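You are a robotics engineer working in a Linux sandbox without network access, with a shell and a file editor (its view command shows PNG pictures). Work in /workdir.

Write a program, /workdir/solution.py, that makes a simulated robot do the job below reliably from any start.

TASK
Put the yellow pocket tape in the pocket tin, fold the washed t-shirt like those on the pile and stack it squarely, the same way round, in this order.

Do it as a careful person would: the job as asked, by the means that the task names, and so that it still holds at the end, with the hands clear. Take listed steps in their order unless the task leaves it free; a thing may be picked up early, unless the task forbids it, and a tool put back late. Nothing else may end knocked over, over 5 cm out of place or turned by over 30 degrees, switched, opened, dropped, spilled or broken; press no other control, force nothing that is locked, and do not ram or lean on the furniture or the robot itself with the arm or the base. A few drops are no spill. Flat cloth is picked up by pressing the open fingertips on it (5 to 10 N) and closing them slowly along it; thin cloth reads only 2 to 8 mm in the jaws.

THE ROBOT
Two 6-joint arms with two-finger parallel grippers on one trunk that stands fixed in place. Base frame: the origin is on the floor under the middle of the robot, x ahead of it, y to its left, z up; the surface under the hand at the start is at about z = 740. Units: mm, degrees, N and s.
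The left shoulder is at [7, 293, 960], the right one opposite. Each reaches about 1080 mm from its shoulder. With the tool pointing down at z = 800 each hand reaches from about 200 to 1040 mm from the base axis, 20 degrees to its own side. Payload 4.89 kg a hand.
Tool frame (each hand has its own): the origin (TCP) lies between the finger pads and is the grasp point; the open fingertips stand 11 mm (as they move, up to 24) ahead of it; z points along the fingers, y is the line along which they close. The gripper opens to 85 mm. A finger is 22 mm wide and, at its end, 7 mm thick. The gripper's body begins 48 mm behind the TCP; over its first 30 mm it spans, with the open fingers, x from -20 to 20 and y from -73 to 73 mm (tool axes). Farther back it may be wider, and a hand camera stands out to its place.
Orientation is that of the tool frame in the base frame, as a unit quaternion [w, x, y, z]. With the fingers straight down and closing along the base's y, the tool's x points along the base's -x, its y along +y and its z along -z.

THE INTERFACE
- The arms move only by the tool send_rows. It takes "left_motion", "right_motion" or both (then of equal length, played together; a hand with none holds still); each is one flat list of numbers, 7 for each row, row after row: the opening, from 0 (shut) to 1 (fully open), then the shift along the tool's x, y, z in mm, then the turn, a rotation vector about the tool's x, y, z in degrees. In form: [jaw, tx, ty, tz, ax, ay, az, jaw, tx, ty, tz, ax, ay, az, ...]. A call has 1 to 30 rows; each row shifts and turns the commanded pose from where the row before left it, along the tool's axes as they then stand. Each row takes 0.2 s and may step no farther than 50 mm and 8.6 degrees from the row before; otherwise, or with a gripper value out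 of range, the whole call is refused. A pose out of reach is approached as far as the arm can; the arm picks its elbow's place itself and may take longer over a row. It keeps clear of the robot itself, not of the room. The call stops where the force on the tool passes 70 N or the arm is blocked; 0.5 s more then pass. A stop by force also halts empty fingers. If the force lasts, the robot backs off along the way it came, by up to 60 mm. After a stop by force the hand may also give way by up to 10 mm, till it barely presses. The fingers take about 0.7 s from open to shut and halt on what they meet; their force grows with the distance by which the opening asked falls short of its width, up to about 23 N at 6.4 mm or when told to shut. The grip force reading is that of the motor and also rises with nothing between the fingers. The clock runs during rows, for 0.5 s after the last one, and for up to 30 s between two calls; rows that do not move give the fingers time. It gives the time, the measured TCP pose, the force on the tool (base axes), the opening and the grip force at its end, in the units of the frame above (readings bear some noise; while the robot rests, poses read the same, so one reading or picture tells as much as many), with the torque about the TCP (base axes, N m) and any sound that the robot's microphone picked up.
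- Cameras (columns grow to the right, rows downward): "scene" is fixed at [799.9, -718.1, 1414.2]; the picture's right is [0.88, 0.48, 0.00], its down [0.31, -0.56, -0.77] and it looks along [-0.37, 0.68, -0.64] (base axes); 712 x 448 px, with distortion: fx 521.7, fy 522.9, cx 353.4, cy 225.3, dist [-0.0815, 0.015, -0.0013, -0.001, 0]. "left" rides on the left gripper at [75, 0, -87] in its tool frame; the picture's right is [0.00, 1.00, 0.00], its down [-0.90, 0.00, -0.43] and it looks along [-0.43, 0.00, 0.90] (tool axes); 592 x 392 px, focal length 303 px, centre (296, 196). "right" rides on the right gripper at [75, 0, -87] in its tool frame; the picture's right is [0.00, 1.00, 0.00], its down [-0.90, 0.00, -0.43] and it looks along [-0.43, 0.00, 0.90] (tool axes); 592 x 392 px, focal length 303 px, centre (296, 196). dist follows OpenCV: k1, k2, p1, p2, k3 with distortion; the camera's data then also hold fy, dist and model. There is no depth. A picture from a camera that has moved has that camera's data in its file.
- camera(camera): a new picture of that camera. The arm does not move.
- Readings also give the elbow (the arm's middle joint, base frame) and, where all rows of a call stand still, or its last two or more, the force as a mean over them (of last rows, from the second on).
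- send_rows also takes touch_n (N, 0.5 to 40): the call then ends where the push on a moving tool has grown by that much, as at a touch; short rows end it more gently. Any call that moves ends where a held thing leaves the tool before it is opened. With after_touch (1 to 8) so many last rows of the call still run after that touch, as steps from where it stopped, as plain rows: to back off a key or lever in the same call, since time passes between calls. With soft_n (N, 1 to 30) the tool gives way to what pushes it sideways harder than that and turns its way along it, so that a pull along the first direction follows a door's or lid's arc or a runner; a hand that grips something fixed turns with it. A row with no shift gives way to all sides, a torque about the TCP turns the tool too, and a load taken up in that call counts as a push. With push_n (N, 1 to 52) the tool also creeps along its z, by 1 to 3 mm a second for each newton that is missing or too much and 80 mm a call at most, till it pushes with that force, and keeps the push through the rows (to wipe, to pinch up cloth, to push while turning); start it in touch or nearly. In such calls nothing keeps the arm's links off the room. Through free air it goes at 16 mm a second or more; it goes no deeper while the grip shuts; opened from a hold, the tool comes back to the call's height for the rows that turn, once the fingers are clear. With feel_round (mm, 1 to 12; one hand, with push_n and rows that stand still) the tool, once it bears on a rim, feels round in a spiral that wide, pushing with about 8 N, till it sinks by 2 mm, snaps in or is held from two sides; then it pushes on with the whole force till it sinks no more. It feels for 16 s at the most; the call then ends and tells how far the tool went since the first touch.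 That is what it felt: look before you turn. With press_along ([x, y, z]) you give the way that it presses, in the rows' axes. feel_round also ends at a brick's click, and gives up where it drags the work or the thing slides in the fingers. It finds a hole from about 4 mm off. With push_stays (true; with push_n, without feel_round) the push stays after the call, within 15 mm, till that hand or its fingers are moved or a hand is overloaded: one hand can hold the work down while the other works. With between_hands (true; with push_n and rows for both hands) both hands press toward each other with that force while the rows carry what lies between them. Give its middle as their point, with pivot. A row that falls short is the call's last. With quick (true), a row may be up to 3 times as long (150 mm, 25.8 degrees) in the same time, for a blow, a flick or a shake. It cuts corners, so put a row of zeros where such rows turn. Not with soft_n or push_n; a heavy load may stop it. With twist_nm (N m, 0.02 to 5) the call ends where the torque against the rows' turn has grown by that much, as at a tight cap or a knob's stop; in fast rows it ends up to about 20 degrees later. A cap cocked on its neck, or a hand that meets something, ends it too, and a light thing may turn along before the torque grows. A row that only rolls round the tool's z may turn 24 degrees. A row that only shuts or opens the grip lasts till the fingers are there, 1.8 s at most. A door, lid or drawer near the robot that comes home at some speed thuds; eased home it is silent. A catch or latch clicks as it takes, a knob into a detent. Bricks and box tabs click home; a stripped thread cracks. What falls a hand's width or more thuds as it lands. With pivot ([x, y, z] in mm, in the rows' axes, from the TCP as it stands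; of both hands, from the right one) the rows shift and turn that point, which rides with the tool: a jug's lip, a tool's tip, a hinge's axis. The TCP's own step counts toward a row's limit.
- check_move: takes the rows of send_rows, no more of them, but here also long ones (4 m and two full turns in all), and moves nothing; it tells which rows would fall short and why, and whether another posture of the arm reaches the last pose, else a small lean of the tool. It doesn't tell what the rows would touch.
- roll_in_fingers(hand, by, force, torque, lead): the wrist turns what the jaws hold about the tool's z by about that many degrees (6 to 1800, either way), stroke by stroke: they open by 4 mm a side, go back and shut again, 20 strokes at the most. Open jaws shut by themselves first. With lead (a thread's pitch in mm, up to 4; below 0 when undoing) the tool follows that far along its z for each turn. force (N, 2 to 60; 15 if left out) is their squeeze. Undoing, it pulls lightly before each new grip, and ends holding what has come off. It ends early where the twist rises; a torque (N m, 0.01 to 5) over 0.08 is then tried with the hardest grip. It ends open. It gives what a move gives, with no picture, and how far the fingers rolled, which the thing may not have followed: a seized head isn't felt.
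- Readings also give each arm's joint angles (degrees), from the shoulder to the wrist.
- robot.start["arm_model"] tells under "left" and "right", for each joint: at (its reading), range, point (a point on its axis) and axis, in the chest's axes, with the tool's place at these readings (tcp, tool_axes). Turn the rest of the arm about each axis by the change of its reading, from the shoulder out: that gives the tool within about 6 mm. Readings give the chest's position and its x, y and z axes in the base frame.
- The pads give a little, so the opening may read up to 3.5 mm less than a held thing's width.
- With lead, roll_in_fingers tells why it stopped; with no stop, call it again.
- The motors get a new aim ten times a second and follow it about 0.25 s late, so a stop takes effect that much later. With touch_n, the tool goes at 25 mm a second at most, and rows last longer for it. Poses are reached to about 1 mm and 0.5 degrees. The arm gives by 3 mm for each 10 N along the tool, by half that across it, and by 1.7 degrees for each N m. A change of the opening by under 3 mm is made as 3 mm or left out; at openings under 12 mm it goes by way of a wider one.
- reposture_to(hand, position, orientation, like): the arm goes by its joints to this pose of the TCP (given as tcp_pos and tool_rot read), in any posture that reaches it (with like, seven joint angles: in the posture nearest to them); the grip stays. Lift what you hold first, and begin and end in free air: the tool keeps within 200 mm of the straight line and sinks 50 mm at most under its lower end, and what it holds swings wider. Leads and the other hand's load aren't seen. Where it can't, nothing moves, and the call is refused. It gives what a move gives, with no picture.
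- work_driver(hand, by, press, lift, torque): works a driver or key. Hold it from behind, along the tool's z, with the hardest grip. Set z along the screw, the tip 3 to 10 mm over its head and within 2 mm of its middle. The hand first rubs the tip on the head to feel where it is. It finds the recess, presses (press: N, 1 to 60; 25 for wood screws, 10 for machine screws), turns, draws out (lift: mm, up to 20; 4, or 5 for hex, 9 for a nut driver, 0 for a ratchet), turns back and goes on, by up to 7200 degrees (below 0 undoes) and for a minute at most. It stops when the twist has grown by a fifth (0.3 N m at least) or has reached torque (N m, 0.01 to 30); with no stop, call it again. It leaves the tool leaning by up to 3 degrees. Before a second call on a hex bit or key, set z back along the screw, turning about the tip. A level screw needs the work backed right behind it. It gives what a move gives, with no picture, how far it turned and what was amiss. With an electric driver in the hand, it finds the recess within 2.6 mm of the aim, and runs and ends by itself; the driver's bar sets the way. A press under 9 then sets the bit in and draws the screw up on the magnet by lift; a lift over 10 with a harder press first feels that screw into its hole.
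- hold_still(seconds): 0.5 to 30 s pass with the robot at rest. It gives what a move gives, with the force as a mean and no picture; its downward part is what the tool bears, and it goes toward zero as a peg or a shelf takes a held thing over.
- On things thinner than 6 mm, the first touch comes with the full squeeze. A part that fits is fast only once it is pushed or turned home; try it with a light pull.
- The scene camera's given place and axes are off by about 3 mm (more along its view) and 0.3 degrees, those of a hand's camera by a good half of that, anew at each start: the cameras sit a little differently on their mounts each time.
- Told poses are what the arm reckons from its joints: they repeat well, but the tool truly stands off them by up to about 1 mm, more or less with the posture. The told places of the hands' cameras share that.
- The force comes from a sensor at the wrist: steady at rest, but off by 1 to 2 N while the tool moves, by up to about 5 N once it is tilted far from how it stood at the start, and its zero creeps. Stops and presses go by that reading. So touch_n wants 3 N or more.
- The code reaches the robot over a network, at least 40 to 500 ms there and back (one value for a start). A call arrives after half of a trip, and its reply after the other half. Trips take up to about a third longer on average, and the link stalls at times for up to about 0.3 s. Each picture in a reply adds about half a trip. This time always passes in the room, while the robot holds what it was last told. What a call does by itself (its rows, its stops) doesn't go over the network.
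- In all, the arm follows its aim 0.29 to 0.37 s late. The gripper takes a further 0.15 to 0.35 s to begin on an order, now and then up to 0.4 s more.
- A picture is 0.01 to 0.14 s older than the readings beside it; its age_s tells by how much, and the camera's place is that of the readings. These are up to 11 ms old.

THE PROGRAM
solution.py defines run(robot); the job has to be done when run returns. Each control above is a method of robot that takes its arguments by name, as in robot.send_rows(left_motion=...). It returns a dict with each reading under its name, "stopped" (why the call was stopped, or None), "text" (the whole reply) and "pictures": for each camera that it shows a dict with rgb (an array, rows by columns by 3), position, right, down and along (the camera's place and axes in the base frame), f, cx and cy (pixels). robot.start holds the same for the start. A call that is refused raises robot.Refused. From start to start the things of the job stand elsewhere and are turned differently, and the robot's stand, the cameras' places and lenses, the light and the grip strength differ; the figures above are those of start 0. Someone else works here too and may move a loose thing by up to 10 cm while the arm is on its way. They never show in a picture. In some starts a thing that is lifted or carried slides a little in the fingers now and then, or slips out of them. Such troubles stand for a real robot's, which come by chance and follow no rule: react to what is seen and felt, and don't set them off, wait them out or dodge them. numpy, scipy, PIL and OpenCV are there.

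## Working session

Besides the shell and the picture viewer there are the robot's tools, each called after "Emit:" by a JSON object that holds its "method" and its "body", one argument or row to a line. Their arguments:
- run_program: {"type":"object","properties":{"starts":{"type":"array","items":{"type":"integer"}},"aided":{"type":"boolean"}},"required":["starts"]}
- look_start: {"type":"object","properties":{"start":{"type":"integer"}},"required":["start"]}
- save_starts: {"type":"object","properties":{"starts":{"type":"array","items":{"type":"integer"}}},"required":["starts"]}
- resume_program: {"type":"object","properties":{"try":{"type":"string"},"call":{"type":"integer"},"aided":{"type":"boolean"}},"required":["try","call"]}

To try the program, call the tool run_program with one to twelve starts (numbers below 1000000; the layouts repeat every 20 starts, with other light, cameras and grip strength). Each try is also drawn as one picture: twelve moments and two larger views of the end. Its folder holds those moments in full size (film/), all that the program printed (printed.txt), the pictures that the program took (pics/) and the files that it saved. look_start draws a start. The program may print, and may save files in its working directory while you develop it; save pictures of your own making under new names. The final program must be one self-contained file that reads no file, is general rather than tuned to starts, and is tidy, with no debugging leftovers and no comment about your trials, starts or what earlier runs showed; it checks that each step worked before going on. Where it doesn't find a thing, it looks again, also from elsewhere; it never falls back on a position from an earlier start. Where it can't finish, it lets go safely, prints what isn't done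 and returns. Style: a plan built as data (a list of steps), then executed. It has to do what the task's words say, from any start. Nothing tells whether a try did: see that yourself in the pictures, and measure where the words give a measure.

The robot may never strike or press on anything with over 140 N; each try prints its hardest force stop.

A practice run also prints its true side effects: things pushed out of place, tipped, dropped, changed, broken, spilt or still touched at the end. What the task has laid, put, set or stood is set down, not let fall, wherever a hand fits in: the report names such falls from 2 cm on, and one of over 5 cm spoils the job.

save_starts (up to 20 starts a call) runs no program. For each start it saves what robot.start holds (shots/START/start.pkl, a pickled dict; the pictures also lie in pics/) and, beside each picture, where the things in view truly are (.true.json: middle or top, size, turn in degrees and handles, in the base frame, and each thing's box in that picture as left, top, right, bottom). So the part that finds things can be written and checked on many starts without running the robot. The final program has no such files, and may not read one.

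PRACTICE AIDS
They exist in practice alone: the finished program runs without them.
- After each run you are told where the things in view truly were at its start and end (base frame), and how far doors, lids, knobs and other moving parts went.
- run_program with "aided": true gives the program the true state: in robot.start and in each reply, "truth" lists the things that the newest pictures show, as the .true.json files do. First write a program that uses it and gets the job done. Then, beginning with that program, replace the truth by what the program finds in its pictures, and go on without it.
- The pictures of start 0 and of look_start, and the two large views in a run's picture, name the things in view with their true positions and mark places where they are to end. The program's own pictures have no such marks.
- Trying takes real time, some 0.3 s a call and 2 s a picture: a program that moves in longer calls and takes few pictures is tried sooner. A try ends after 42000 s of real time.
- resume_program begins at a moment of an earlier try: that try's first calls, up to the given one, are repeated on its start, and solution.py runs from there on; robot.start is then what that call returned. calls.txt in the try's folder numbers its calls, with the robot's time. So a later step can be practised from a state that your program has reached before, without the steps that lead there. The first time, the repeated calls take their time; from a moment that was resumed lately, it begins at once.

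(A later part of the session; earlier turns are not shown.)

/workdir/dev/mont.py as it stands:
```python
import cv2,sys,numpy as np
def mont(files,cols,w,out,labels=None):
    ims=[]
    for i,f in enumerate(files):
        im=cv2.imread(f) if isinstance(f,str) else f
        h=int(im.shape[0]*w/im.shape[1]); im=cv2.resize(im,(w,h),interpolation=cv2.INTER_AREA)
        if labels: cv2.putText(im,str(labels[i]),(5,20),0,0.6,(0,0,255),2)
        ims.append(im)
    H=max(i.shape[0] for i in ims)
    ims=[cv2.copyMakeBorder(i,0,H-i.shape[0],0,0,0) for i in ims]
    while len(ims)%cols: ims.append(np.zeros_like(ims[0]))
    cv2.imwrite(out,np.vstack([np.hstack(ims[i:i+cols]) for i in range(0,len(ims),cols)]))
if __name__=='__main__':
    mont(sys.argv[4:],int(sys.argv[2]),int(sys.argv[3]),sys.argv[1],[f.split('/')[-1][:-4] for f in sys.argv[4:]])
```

```bash
cd /workdir; cut -c1-230 runs/007_start15/printed.txt | head -32; ls runs/007_start{1,3,15}/pics/*.png | tr '\n' ' '; python3 - <<'E'
import sys,glob; sys.path.insert(0,'dev')
from mont import mont
F=[];Lb=[]
for s in (1,5,7,3,15):
    fs=sorted(glob.glob(f'runs/007_start{s}/pics/*right.png'))
    F.append(fs[2]);Lb.append(f'{s} strip')
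for s in (1,5,3,15):
    fs=sorted(glob.glob(f'runs/007_start{s}/pics/*right.png'))
    F.append(fs[-1]);Lb.append(f'{s} end')
mont(F,3,600,'dev/a.png',Lb)
E
```

```text
/workdir/runs/007_start15
{'roll': -25, 'roll2': 0, 'how': 'drag'}
tape t=8.9 (18) None | l [393.6, 154.6, 766.8] F[0.5, 0.4, 0.0] w51.9 g32.4 | r [554.8, -639.1, 1129.8] F[0.2, -1.4, 1.2] w85.3 g0.0
set t=13.9 (31) stopped in row 5 (left hand): the force on the tool changed by as much as was asked; the commanded pose now lies on the row's line, as far along as the tool got | l [596.7, 350.8, 771.1] F[0.6, -0.2, 0.4] w51.9 g33
tape done t=17.2 (37) None | l [595.5, 350.7, 899.4] F[0.0, 0.0, -0.4] w66.1 g0.1 | r [555.2, -638.8, 1129.7] F[0.0, -1.1, 1.1] w85.3 g0.1
sides 70.95292523787863 [592. -95. -84.   0.  18.  -0.  -4.   0.   2.  -0.   0.  12.   8.   2.
  -0.  -0.] [75. 36. 29.]
above t=34.7 (102) None | l [318.3, 3.2, 768.6] F[-0.1, 0.2, 0.9] w42.0 g0.0 | r [923.1, 2.4, 770.7] F[0.4, 1.3, 0.3] w42.9 g0.0
shut t=43.1 (533) None | l [319.3, 2.5, 766.6] F[0.5, -1.4, 6.8] w3.5 g37.1 | r [925.9, 3.3, 768.3] F[-0.3, 1.8, 7.0] w4.1 g13.8
up t=48.6 (786) None | l [672.1, 216.3, 1287.8] F[-0.2, -0.3, -1.3] w3.5 g36.4 | r [737.1, -382.5, 1289.1] F[0.4, 0.9, -1.0] w4.1 g14.0
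   cloth {'centre': [709.0, -118.0, 1086.0], 'top_z': 1279.0, 'own_corners': [[690.0, 250.0, 1184.0], [661.0, 246.0, 889.0], [724.0, -301.0, 774.0], [763.0, -299.0, 1067.0]], 'lies_open': 0.09, 'neck': [743.0, -424.0, 1138.0]}
rev t=52.3 (916) None | l [420.9, 192.4, 1036.7] F[0.4, -0.5, -0.6] w3.5 g36.9 | r [480.3, -410.3, 1036.7] F[0.4, 1.2, -0.4] w4.1 g14.1
   cloth {'centre': [487.0, -141.0, 860.0], 'top_z': 1027.0, 'own_corners': [[439.0, 224.0, 933.0], [510.0, 227.0, 742.0], [713.0, -289.0, 741.0], [509.0, -323.0, 816.0]], 'lies_open': 0.33, 'neck': [489.0, -452.0, 887.0]}
laid t=56.2 (1112) None | l [704.7, 219.0, 777.8] F[-0.4, -0.8, -0.5] w3.5 g36.6 | r [763.6, -383.2, 777.1] F[-0.8, -0.3, 0.9] w4.1 g13.2
open t=57.9 (1189) None | l [704.6, 219.5, 777.9] F[0.6, -0.1, -0.3] w33.6 g0.0 | r [763.5, -383.2, 777.1] F[-0.6, -1.0, 0.8] w33.9 g0.1
off t=59.5 (1210) None | l [719.8, 221.5, 879.3] F[0.3, 0.0, -0.3] w33.6 g0.1 | r [776.7, -370.1, 876.9] F[-0.3, -1.3, 0.5] w33.6 g0.0
   cloth {'centre': [616.0, -128.0, 748.0], 'top_z': 768.0, 'own_corners': [[628.0, 241.0, 742.0], [538.0, 227.0, 742.0], [734.0, -285.0, 741.0], [579.0, -317.0, 746.0]], 'lies_open': 0.49, 'neck': [635.0, -436.0, 742.0]}
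strip t=65.7 (1233) None | l [450.6, 249.8, 1000.6] F[0.0, -0.4, -0.6] w33.6 g0.1 | r [630.6, -94.8, 1169.2] F[-0.5, -1.2, 0.5] w85.3 g0.0
cross 59.67231143973076 [ 380. -208.  -17.    4.   -1.    6.   -0.   35.    9.] [74. 36. 61.]
above t=77.1 (1292) None | l [705.2, -83.4, 771.5] F[0.9, -0.1, 0.6] w42.9 g0.1 | r [479.6, -106.1, 771.5] F[-0.3, -0.2, 2.1] w42.9 g0.4
shut t=91.0 (1827) None | l [705.2, -83.8, 769.1] F[-0.7, 1.0, 7.2] w6.7 g19.8 | r [480.3, -105.9, 765.4] F[-1.5, -1.5, 7.1] w4.1 g25.4
up t=95.4 (1953) None | l [757.3, -205.6, 1132.7] F[-1.5, -0.2, -1.3] w5.2 g36.8 | r [689.7, -423.2, 1133.0] F[-0.4, 1.1, -0.8] w3.2 g22.7
   cloth {'centre': [739.0, -309.0, 947.0], 'top_z': 1127.0, 'own_corners': [[768.0, -218.0, 789.0], [695.0, -414.0, 771.0], [736.0, -304.0, 821.0], [745.0, -331.0, 863.0]], 'lies_open': 0.08, 'neck': [766.0, -316.0, 782.0]}
laid t=100.1 (2072) None | l [412.5, -100.5, 790.1] F[1.2, -0.5, 0.4] w4.9 g37.0 | r [346.7, -315.5, 788.1] F[0.4, 0.0, 0.7] w3.2 g22.6
open t=101.7 (2118) None | l [412.5, -100.5, 790.0] F[0.2, -0.2, 0.1] w33.9 g0.1 | r [346.9, -315.6, 788.2] F[0.4, -0.1, 0.6] w3.2 g22.1
off t=103.3 (2171) None | l [413.4, -98.6, 894.1] F[-0.3, 0.0, -0.4] w33.9 g0.0 | r [347.0, -315.6, 788.2] F[0.3, -0.2, 0.5] w3.2 g22.2
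   !! left hand out of reach, approached as far as the arm can: row 21 (row 21: joint 4 at its end (1 is at the shoulder); short by 3.0 mm and 3.0 degrees)
packet t=108.5 (2321) None | l [594.5, -87.3, 1037.9] F[-2.5, -0.2, -0.3] w83.2 g0.1 | r [346.9, -315.6, 788.2] F[0.4, -0.2, 0.5] w3.2 g22.5
   cloth {'centre': [529.0, -247.0, 753.0], 'top_z': 783.0, 'own_corners': [[697.0, -199.0, 745.0], [637.0, -415.0, 747.0], [630.0, -282.0, 755.0], [605.0, -282.0, 752.0]], 'lies_open': 0.29, 'neck': [691.0, -305.0, 742.0]}
   reach [70. 89.]
half t=111.4 (2385) None | l [594.6, -87.0, 1038.2] F[-2.4, -0.4, -0.4] w83.2 g0.0 | r [366.0, -578.4, 879.4] F[0.1, 1.8, -0.4] w3.2 g22.5
   cloth {'centre': [434.0, -409.0, 766.0], 'top_z': 869.0, 'own_corners': [[498.0, -250.0, 745.0], [626.0, -431.0, 747.0], [522.0, -353.0, 755.0], [506.0, -374.0, 749.0]], 'lies_open': 0.26, 'neck': [579.0, -320.0, 742.0]}
runs/007_start1/pics/000_left.png runs/007_start1/pics/000_right.png runs/007_start1/pics/000_scene.png runs/007_start1/pics/002_right.png runs/007_start1/pics/003_scene.png runs/007_start1/pics/019_scene.png runs/007_start1/pics/021_scene.png runs/007_start1/pics/029_right.png runs/007_start1/pics/037_left.png runs/007_start1/pics/040_left.png runs/007_start1/pics/042_left.png runs/007_start1/pics/047_right.png runs/007_start1/pics/048_left.png runs/007_start15/pics/000_left.png runs/007_start15/pics/000_right.png runs/007_start15/pics/000_scene.png runs/007_start15/pics/002_right.png runs/007_start15/pics/003_scene.png runs/007_start15/pics/019_scene.png runs/007_start15/pics/021_scene.png runs/007_start15/pics/029_right.png runs/007_start15/pics/037_scene.png runs/007_start15/pics/044_left.png runs/007_start15/pics/046_left.png runs/007_start15/pics/049_left.png runs/007_start15/pics/054_right.png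 runs/007_start15/pics/055_left.png runs/007_start3/pics/000_left.png runs/007_start3/pics/000_right.png runs/007_start3/pics/000_scene.png runs/007_start3/pics/002_right.png runs/007_start3/pics/003_scene.png runs/007_start3/pics/019_scene.png runs/007_start3/pics/021_scene.png runs/007_start3/pics/029_right.png runs/007_start3/pics/037_scene.png runs/007_start3/pics/044_left.png runs/007_start3/pics/046_left.png runs/007_start3/pics/049_left.png runs/007_start3/pics/054_right.png runs/007_start3/pics/055_left.png 
```

View /workdir/dev/a.png

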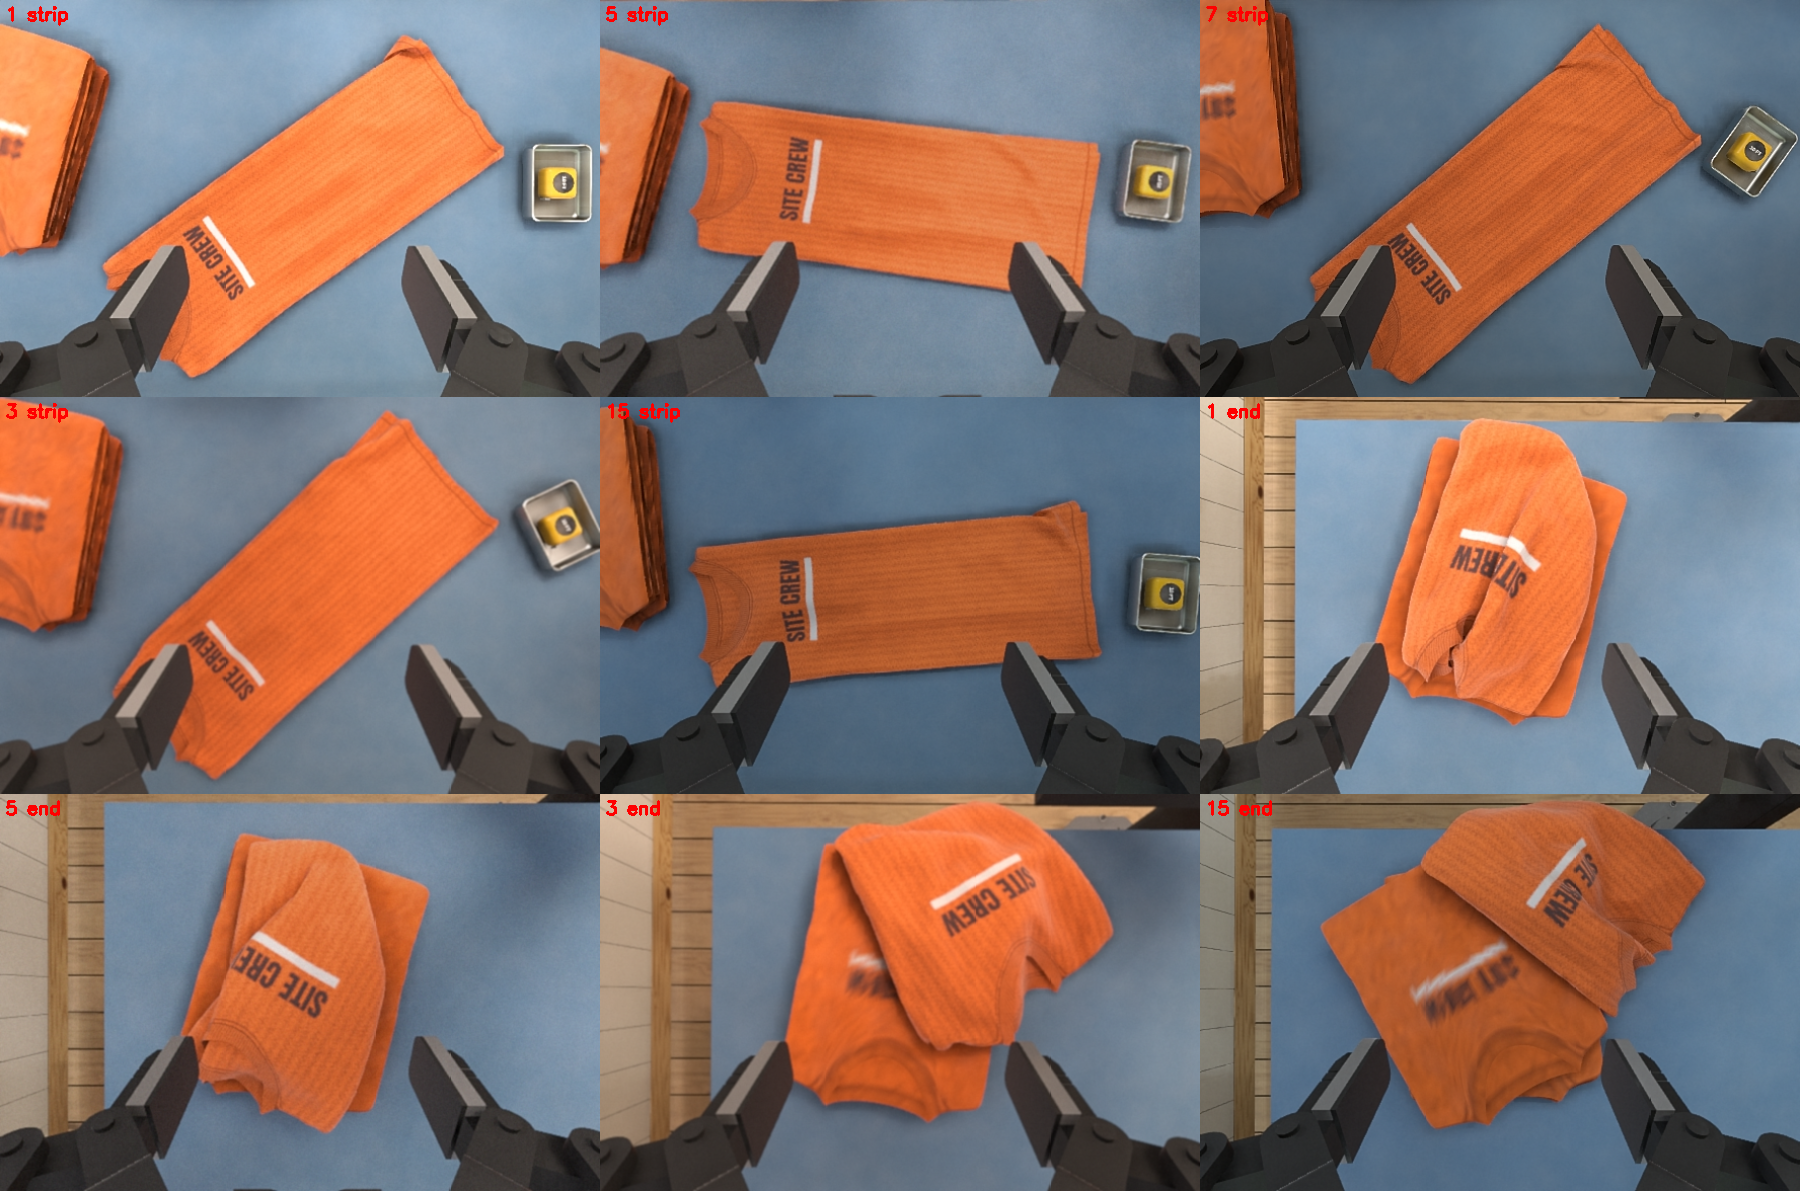

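```bash
cd /workdir; python3 - <<'E'
import sys,glob; sys.path.insert(0,'dev')
from mont import mont
F=[];Lb=[]
for s in (1,5,3,15):
    fs=sorted(glob.glob(f'runs/007_start{s}/pics/*left.png'))[1:]
    F+=fs;Lb+=[f'{s} {f[-12:-9]}' for f in fs]
mont(F,4,470,'dev/a.png',Lb)
E
cut -c1-200 runs/007_start10/printed.txt | head -8
```

```text
/workdir/runs/007_start10
{'roll': 0, 'roll2': 0, 'how': 'mid'}
tape t=9.4 (22) None | l [382.5, 126.9, 765.9] F[-0.2, 0.2, 0.3] w51.8 g22.9 | r [555.6, -739.3, 1130.8] F[-0.7, 1.1, 0.3] w85.1 g0.1
set t=15.7 (37) stopped in row 5 (left hand): the force on the tool changed by as much as was asked; the commanded pose now lies on the row's line, as far along as the tool got | l [539.4, 259.0, 769.
tape done t=19.0 (43) None | l [539.1, 259.3, 900.0] F[-0.1, 0.1, -0.4] w66.6 g0.0 | r [555.7, -739.2, 1130.7] F[-0.7, 0.8, 0.2] w85.1 g0.1
sides 9.449450796669423 [ 567. -200.  -80.   -0.    7.   -0.   -2.   -0.    1.   -0.   -0.    9.
    2.    1.    0.   -0.] [33. 38. 30.]
   !! left hand out of reach, approached as far as the arm can: row 2 (row 2: the arm would meet the other arm; short by 24.0 mm and 0.0 degrees)
```

View /workdir/dev/a.png

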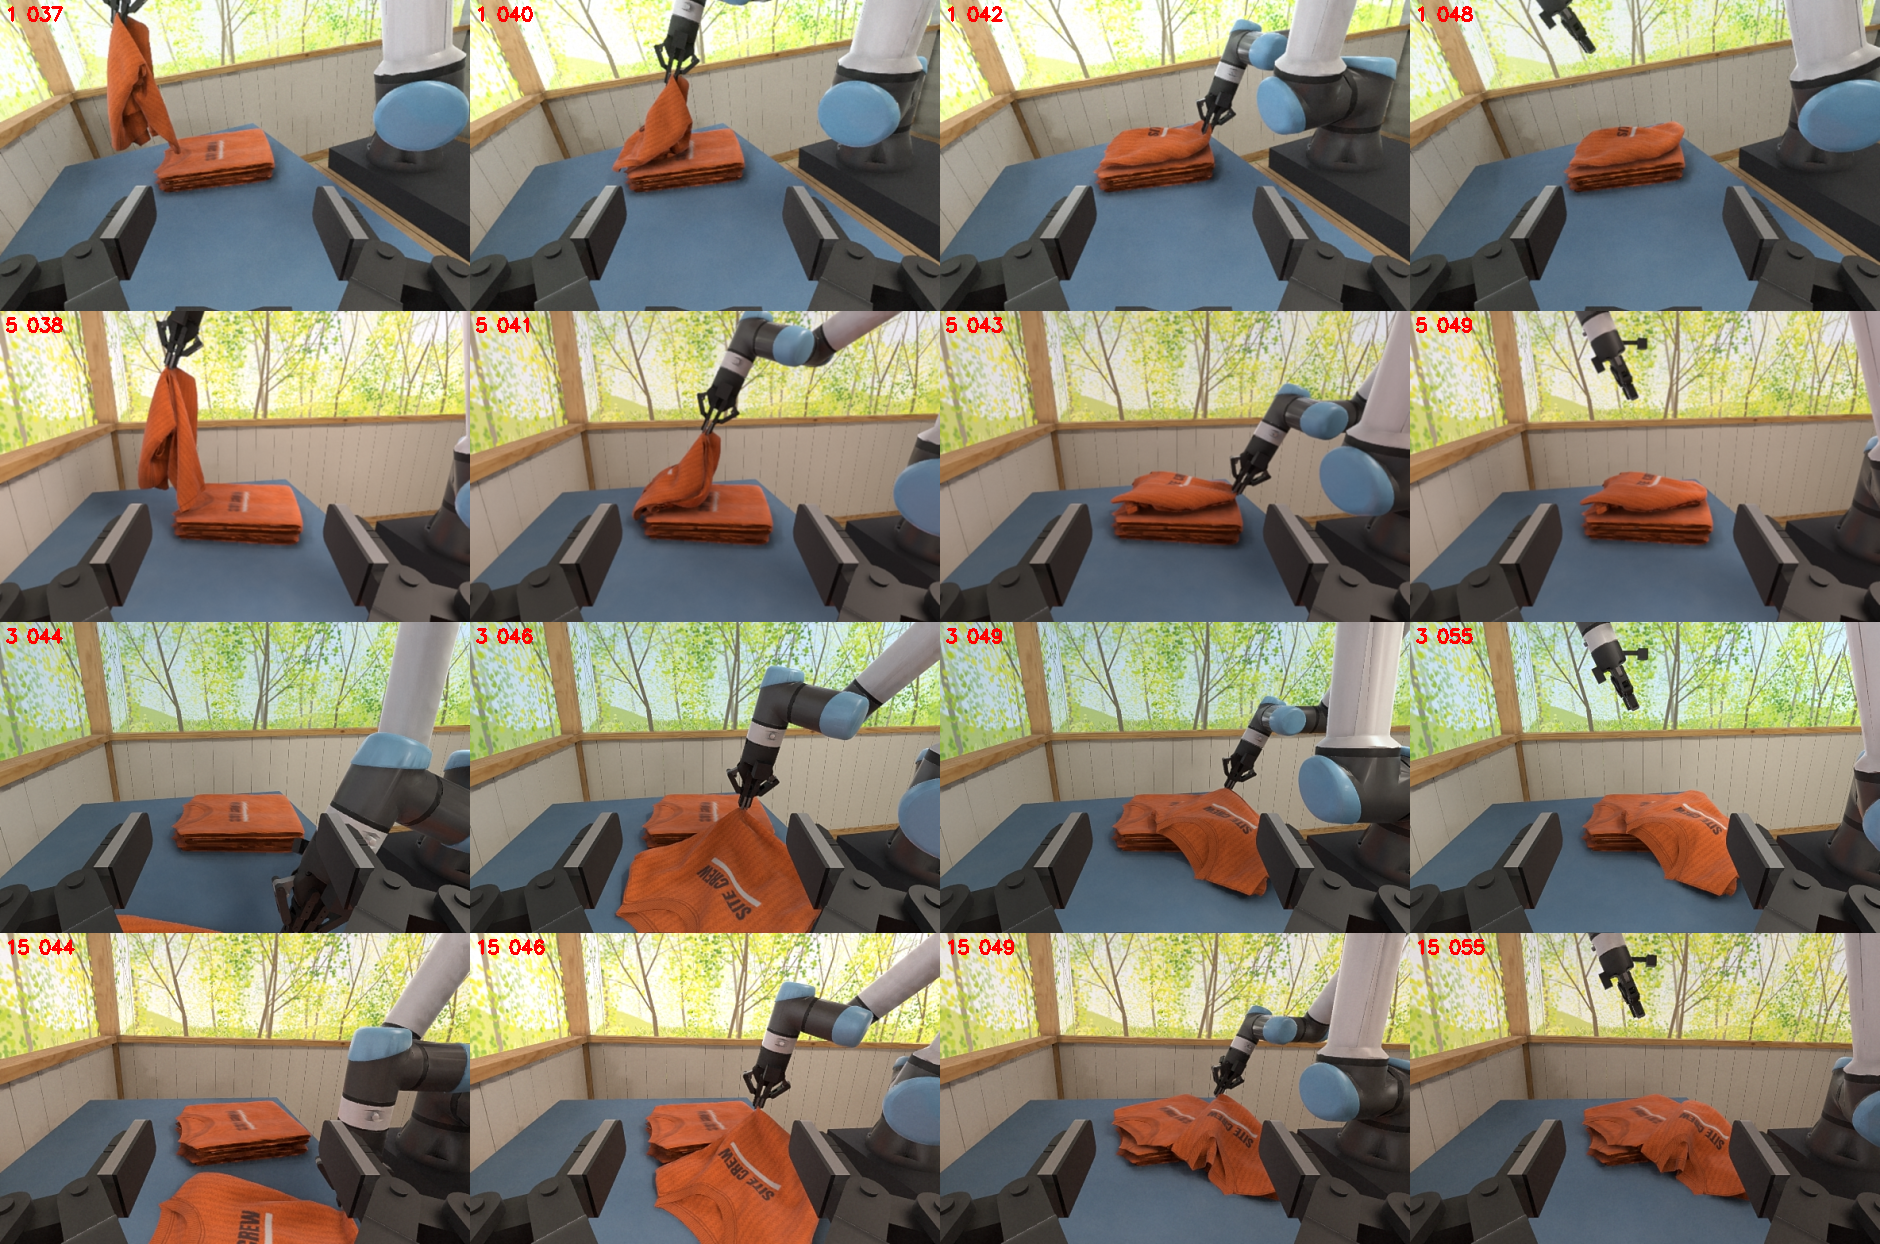

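```bash
cd /workdir; ls; ls dev runs; cat dev/lib.py; cat dev/kin.py
```

```text
dev
pics
runs
shots
solution.py
start0
dev:
a.png
e1.py
e2.py
e3.py
e4.py
e5.py
e6.py
kin.py
layouts.py
lib.py
m_left.png
m_right.png
m_scene.png
mk.sh
mont.py
o0.txt
o1.txt
opt.py
ortho.py
plan.py
t.py

runs:
002_start0
003_start10
004_start4
005_start10
005_start9
006_start0
006_start1
006_start10
006_start11
006_start2
006_start3
006_start4
006_start5
006_start6
006_start7
006_start8
006_start9
007_start1
007_start10
007_start15
007_start3
007_start5
007_start7
import numpy as np, cv2, time, pickle
from scipy.spatial.transform import Rotation as Rot, Slerp

DOWN = Rot.from_quat([0, 1, 0, 0])
def quat(q): return Rot.from_quat([q[1], q[2], q[3], q[0]])
def wxyz(r):
    q = r.as_quat(); return [float(q[3]), float(q[0]), float(q[1]), float(q[2])]
def down(yaw=0, lean=0, toward=0):
    """fingers down, turned by yaw about z, then fingertips swung by lean toward the azimuth"""
    a = np.radians(toward)
    return Rot.from_rotvec(np.radians(lean) * np.array([np.sin(a), -np.cos(a), 0])) * Rot.from_euler('z', yaw, degrees=True) * DOWN

class Bot:
    def __init__(s, robot):
        s.r = robot; s.last = dict(robot.start); s.n = 0; s.t0 = time.time()
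        s.jaw = {h: min(1.0, robot.start[h + '_grip_width'] / 85) for h in ('left', 'right')}
        for h in s.jaw:
            if s.jaw[h] < 0.15: s.jaw[h] = 0.0
    def pos(s, h): return np.array(s.last[h + '_tcp_pos'], float)
    def rot(s, h): return quat(s.last[h + '_tool_rot'])
    def force(s, h): return np.array(s.last[h + '_force'], float)
    def take(s, rep):
        s.last.update(rep); return rep
    def say(s, tag=''):
        L = s.last
        print(tag, 't=%.1f (%d)' % (L['time'], time.time() - s.t0), L['stopped'], *['| %s %s F%s w%.1f g%.1f' % (h[0], L[h + '_tcp_pos'], L[h + '_force'], L[h + '_grip_width'], L[h + '_finger_force']) for h in ('left', 'right')])
    def rows(s, h, poses):
        p, R = s.pos(h), s.rot(h); out = []
        for q, Q, j in poses:
            out += [float(j), *R.inv().apply(q - p), *(R.inv() * Q).as_rotvec(degrees=True)]
            p, R = q, Q
        return [round(float(v), 3) for v in out]
    def play(s, paths, **kw):
        n = max(len(v) for v in paths.values()); rep = None
        paths = {h: v + [v[-1]] * (n - len(v)) for h, v in paths.items()}
        for i in range(0, n, 30):
            rep = s.take(s.r.send_rows(**{h + '_motion': s.rows(h, v[i:i + 30]) for h, v in paths.items()}, **kw))
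            for h, v in paths.items(): s.jaw[h] = v[i:i + 30][-1][2]
            for line in rep['text'].split('\n'):
                if 'reach' in line or 'short' in line or ':' not in line: print('   !!', line)
            if rep['stopped']: break
        return rep
    def go(s, step=40, turn=7.5, hold=0, **kw):
        """left=/right= list of (pos, rot, jaw) waypoints; None keeps"""
        W = {h: kw.pop(h) for h in ('left', 'right') if h in kw}
        W = {h: (w if isinstance(w, list) else [w]) for h, w in W.items()}
        cur = {h: (s.pos(h), s.rot(h), s.jaw[h]) for h in W}; paths = {h: [] for h in W}
        for k in range(max(len(w) for w in W.values())):
            nxt = {}; n = 1
            for h, w in W.items():
                t = tuple(w[min(k, len(w) - 1)]) + (None, None)
                nxt[h] = (cur[h][0] if t[0] is None else np.array(t[0], float), cur[h][1] if t[1] is None else t[1], cur[h][2] if t[2] is None else t[2])
                n = max(n, int(np.ceil(np.linalg.norm(nxt[h][0] - cur[h][0]) / step)), int(np.ceil(np.degrees((cur[h][1].inv() * nxt[h][1]).magnitude()) / turn)))
            for h in W:
                rv = (cur[h][1].inv() * nxt[h][1]).as_rotvec()
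                for i in range(1, n + 1):
                    u = i / n
                    paths[h].append((cur[h][0] + u * (nxt[h][0] - cur[h][0]), cur[h][1] * Rot.from_rotvec(u * rv), cur[h][2] + u * (nxt[h][2] - cur[h][2])))
            cur = nxt
        for h in W: paths[h] += [paths[h][-1]] * hold
        return s.play(paths, **kw)
    def still(s, jaws, **kw):
        return s.play({h: [(s.pos(h), s.rot(h), j) for j in js] for h, js in jaws.items()}, **kw)
    def pic(s, cam):
        rep = s.r.camera(camera=cam)
        if 'truth' in rep: s.last['truth'] = rep['truth']
        return rep['pictures'][cam]
    def truth(s, name):
        return [t for t in s.last.get('truth', []) if name in t['name'] and 'centre' in t]
    def look(s, h, eye, at, jaw=None):
        """put the hand's camera at eye looking at a point, picture upright (camera above the fingers)"""
        eye, at = np.array(eye, float), np.array(at, float)
        al = (at - eye) / np.linalg.norm(at - eye); rt = np.cross(al, [0, 0, 1]); rt /= np.linalg.norm(rt); dn = np.cross(al, rt)
        C = np.array([[0, 1, 0], [-0.903, 0, -0.43], [-0.43, 0, 0.903]]).T
        R = Rot.from_matrix(np.array([rt, dn, al]).T @ C.T)
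        return (eye - R.apply([75, 0, -87]), R, jaw)
    def pinch(s, spots, opening=0.5, z=740, push=7, nrows=10):
        """spots: hand -> (xy, rot)"""
        ahead = 11 + 13 * np.sqrt(max(0, 1 - opening ** 2))
        s.go(**{h: (np.r_[p[:2], z + 6] - R.apply([0, 0, ahead + 4]), R, opening) for h, (p, R) in spots.items()}, step=30)
        s.say('above')
        for h in spots:
            s.go(**{h: (s.pos(h) + s.rot(h).apply([0, 0, 25]),)}, step=3, touch_n=4); s.say('touch')
        for h in spots:
            s.still({h: [opening] * 3 + list(np.linspace(opening, 0, nrows)) + [0] * 3}, push_n=push); s.say('shut')
    def cloth(s):
        t = s.truth('washed')
        if t: print('   cloth', {k: v for k, v in t[0].items() if k not in ('name', 'corners', 'box')})

# ---- arm model (vectorised over poses)
UP = np.array([0, 0, 1.0])
RADII = np.array([60, 60, 50, 55, 38, 40, 40, 42, 22, 18, 24.0])
def skeleton(hand, p, M):
    m = np.array([1, 1 if hand == 'right' else -1, 1.0])
    base = np.array([60, -420, 960.0]); T = np.atleast_2d(p) * m - base
    M = M.reshape(-1, 3, 3)
    x, y, z = (M[:, :, k] * m for k in range(3))
    W = T - 242 * z
    rad = np.hypot(W[:, 0], W[:, 1])
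    q1 = np.arctan2(W[:, 1], W[:, 0]) - np.arcsin(np.minimum(1, 134 / rad))
    a = np.stack([np.cos(q1), np.sin(q1), 0 * q1], 1); l = np.cross(UP, a)
    e = np.cross(z, l); sing = np.linalg.norm(e, axis=1); e /= sing[:, None]
    V = W - 100 * e; rho, h = (V * a).sum(1), V[:, 2]; D = np.hypot(rho, h)
    up = (np.arctan2(h, rho) + np.arccos(np.clip((425 ** 2 + D ** 2 - 392 ** 2) / (2 * 425 * D), -1, 1)))[:, None]
    E = 425 * (np.cos(up) * a + np.sin(up) * UP); O = 0 * a
    caps = [(O - 100 * UP, O + 20 * UP), (38 * l, 158 * l), (138 * l, E + 138 * l), (E + 27 * l, E + 147 * l),
            (E + 7 * l, V - 127 * l), (V - 147 * l, V - 7 * l), (V - 10 * e, W + 10 * e), (W - 20 * z, T - 90 * z),
            (T - 60 * z - 45 * y, T - 60 * z + 45 * y), (T - 60 * z, T + 10 * z), (T - 100 * z - 50 * x, T - 95 * z + 78 * x)]
    C = (np.array(caps) + base) * m          # capsule, end, pose, xyz
    q6 = np.degrees(np.arctan2((np.cross(-e, x) * z).sum(1), (-e * x).sum(1)))
    return C.transpose(2, 0, 1, 3), np.minimum(816.5 - D, np.minimum(D - 125, rad - 150)), q6, sing

def gaps(A, B):
    t = np.linspace(0, 1, 9)[:, None]
    P = A[:, :, None, 0] + t * (A[:, :, None, 1] - A[:, :, None, 0])       # pose, cap, t, 3
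    d = (B[:, :, 1] - B[:, :, 0])[:, None, None]
    v = P[:, :, :, None] - B[:, None, None, :, 0]
    u = np.clip((v * d).sum(-1) / (d * d).sum(-1), 0, 1)
    return (np.linalg.norm(v - u[..., None] * d, axis=-1).min(2) - RADII[:, None] - RADII).min((1, 2))

def margins(pl, Ml, pr, Mr):
    a, b = skeleton('left', pl, Ml), skeleton('right', pr, Mr)
    return np.stack([gaps(a[0], b[0]), a[1], b[1]], 1), a[2], b[2]

def grip_rot(theta, pitch, roll, flip=False):
    """closing across a line of direction theta; fingertips pitched along it (+ = forward), rolled to its left (+)"""
    theta, pitch, roll = np.broadcast_arrays(theta, pitch, roll)
    R = Rot.from_euler('ZXY', np.stack([theta, roll, -pitch], -1), degrees=True)
    return R * Rot.from_euler('z', 180 if flip else 0, degrees=True) * DOWN
def unit(deg):
    a = np.radians(deg); return np.stack([np.cos(a), np.sin(a), 0 * a], -1)
```

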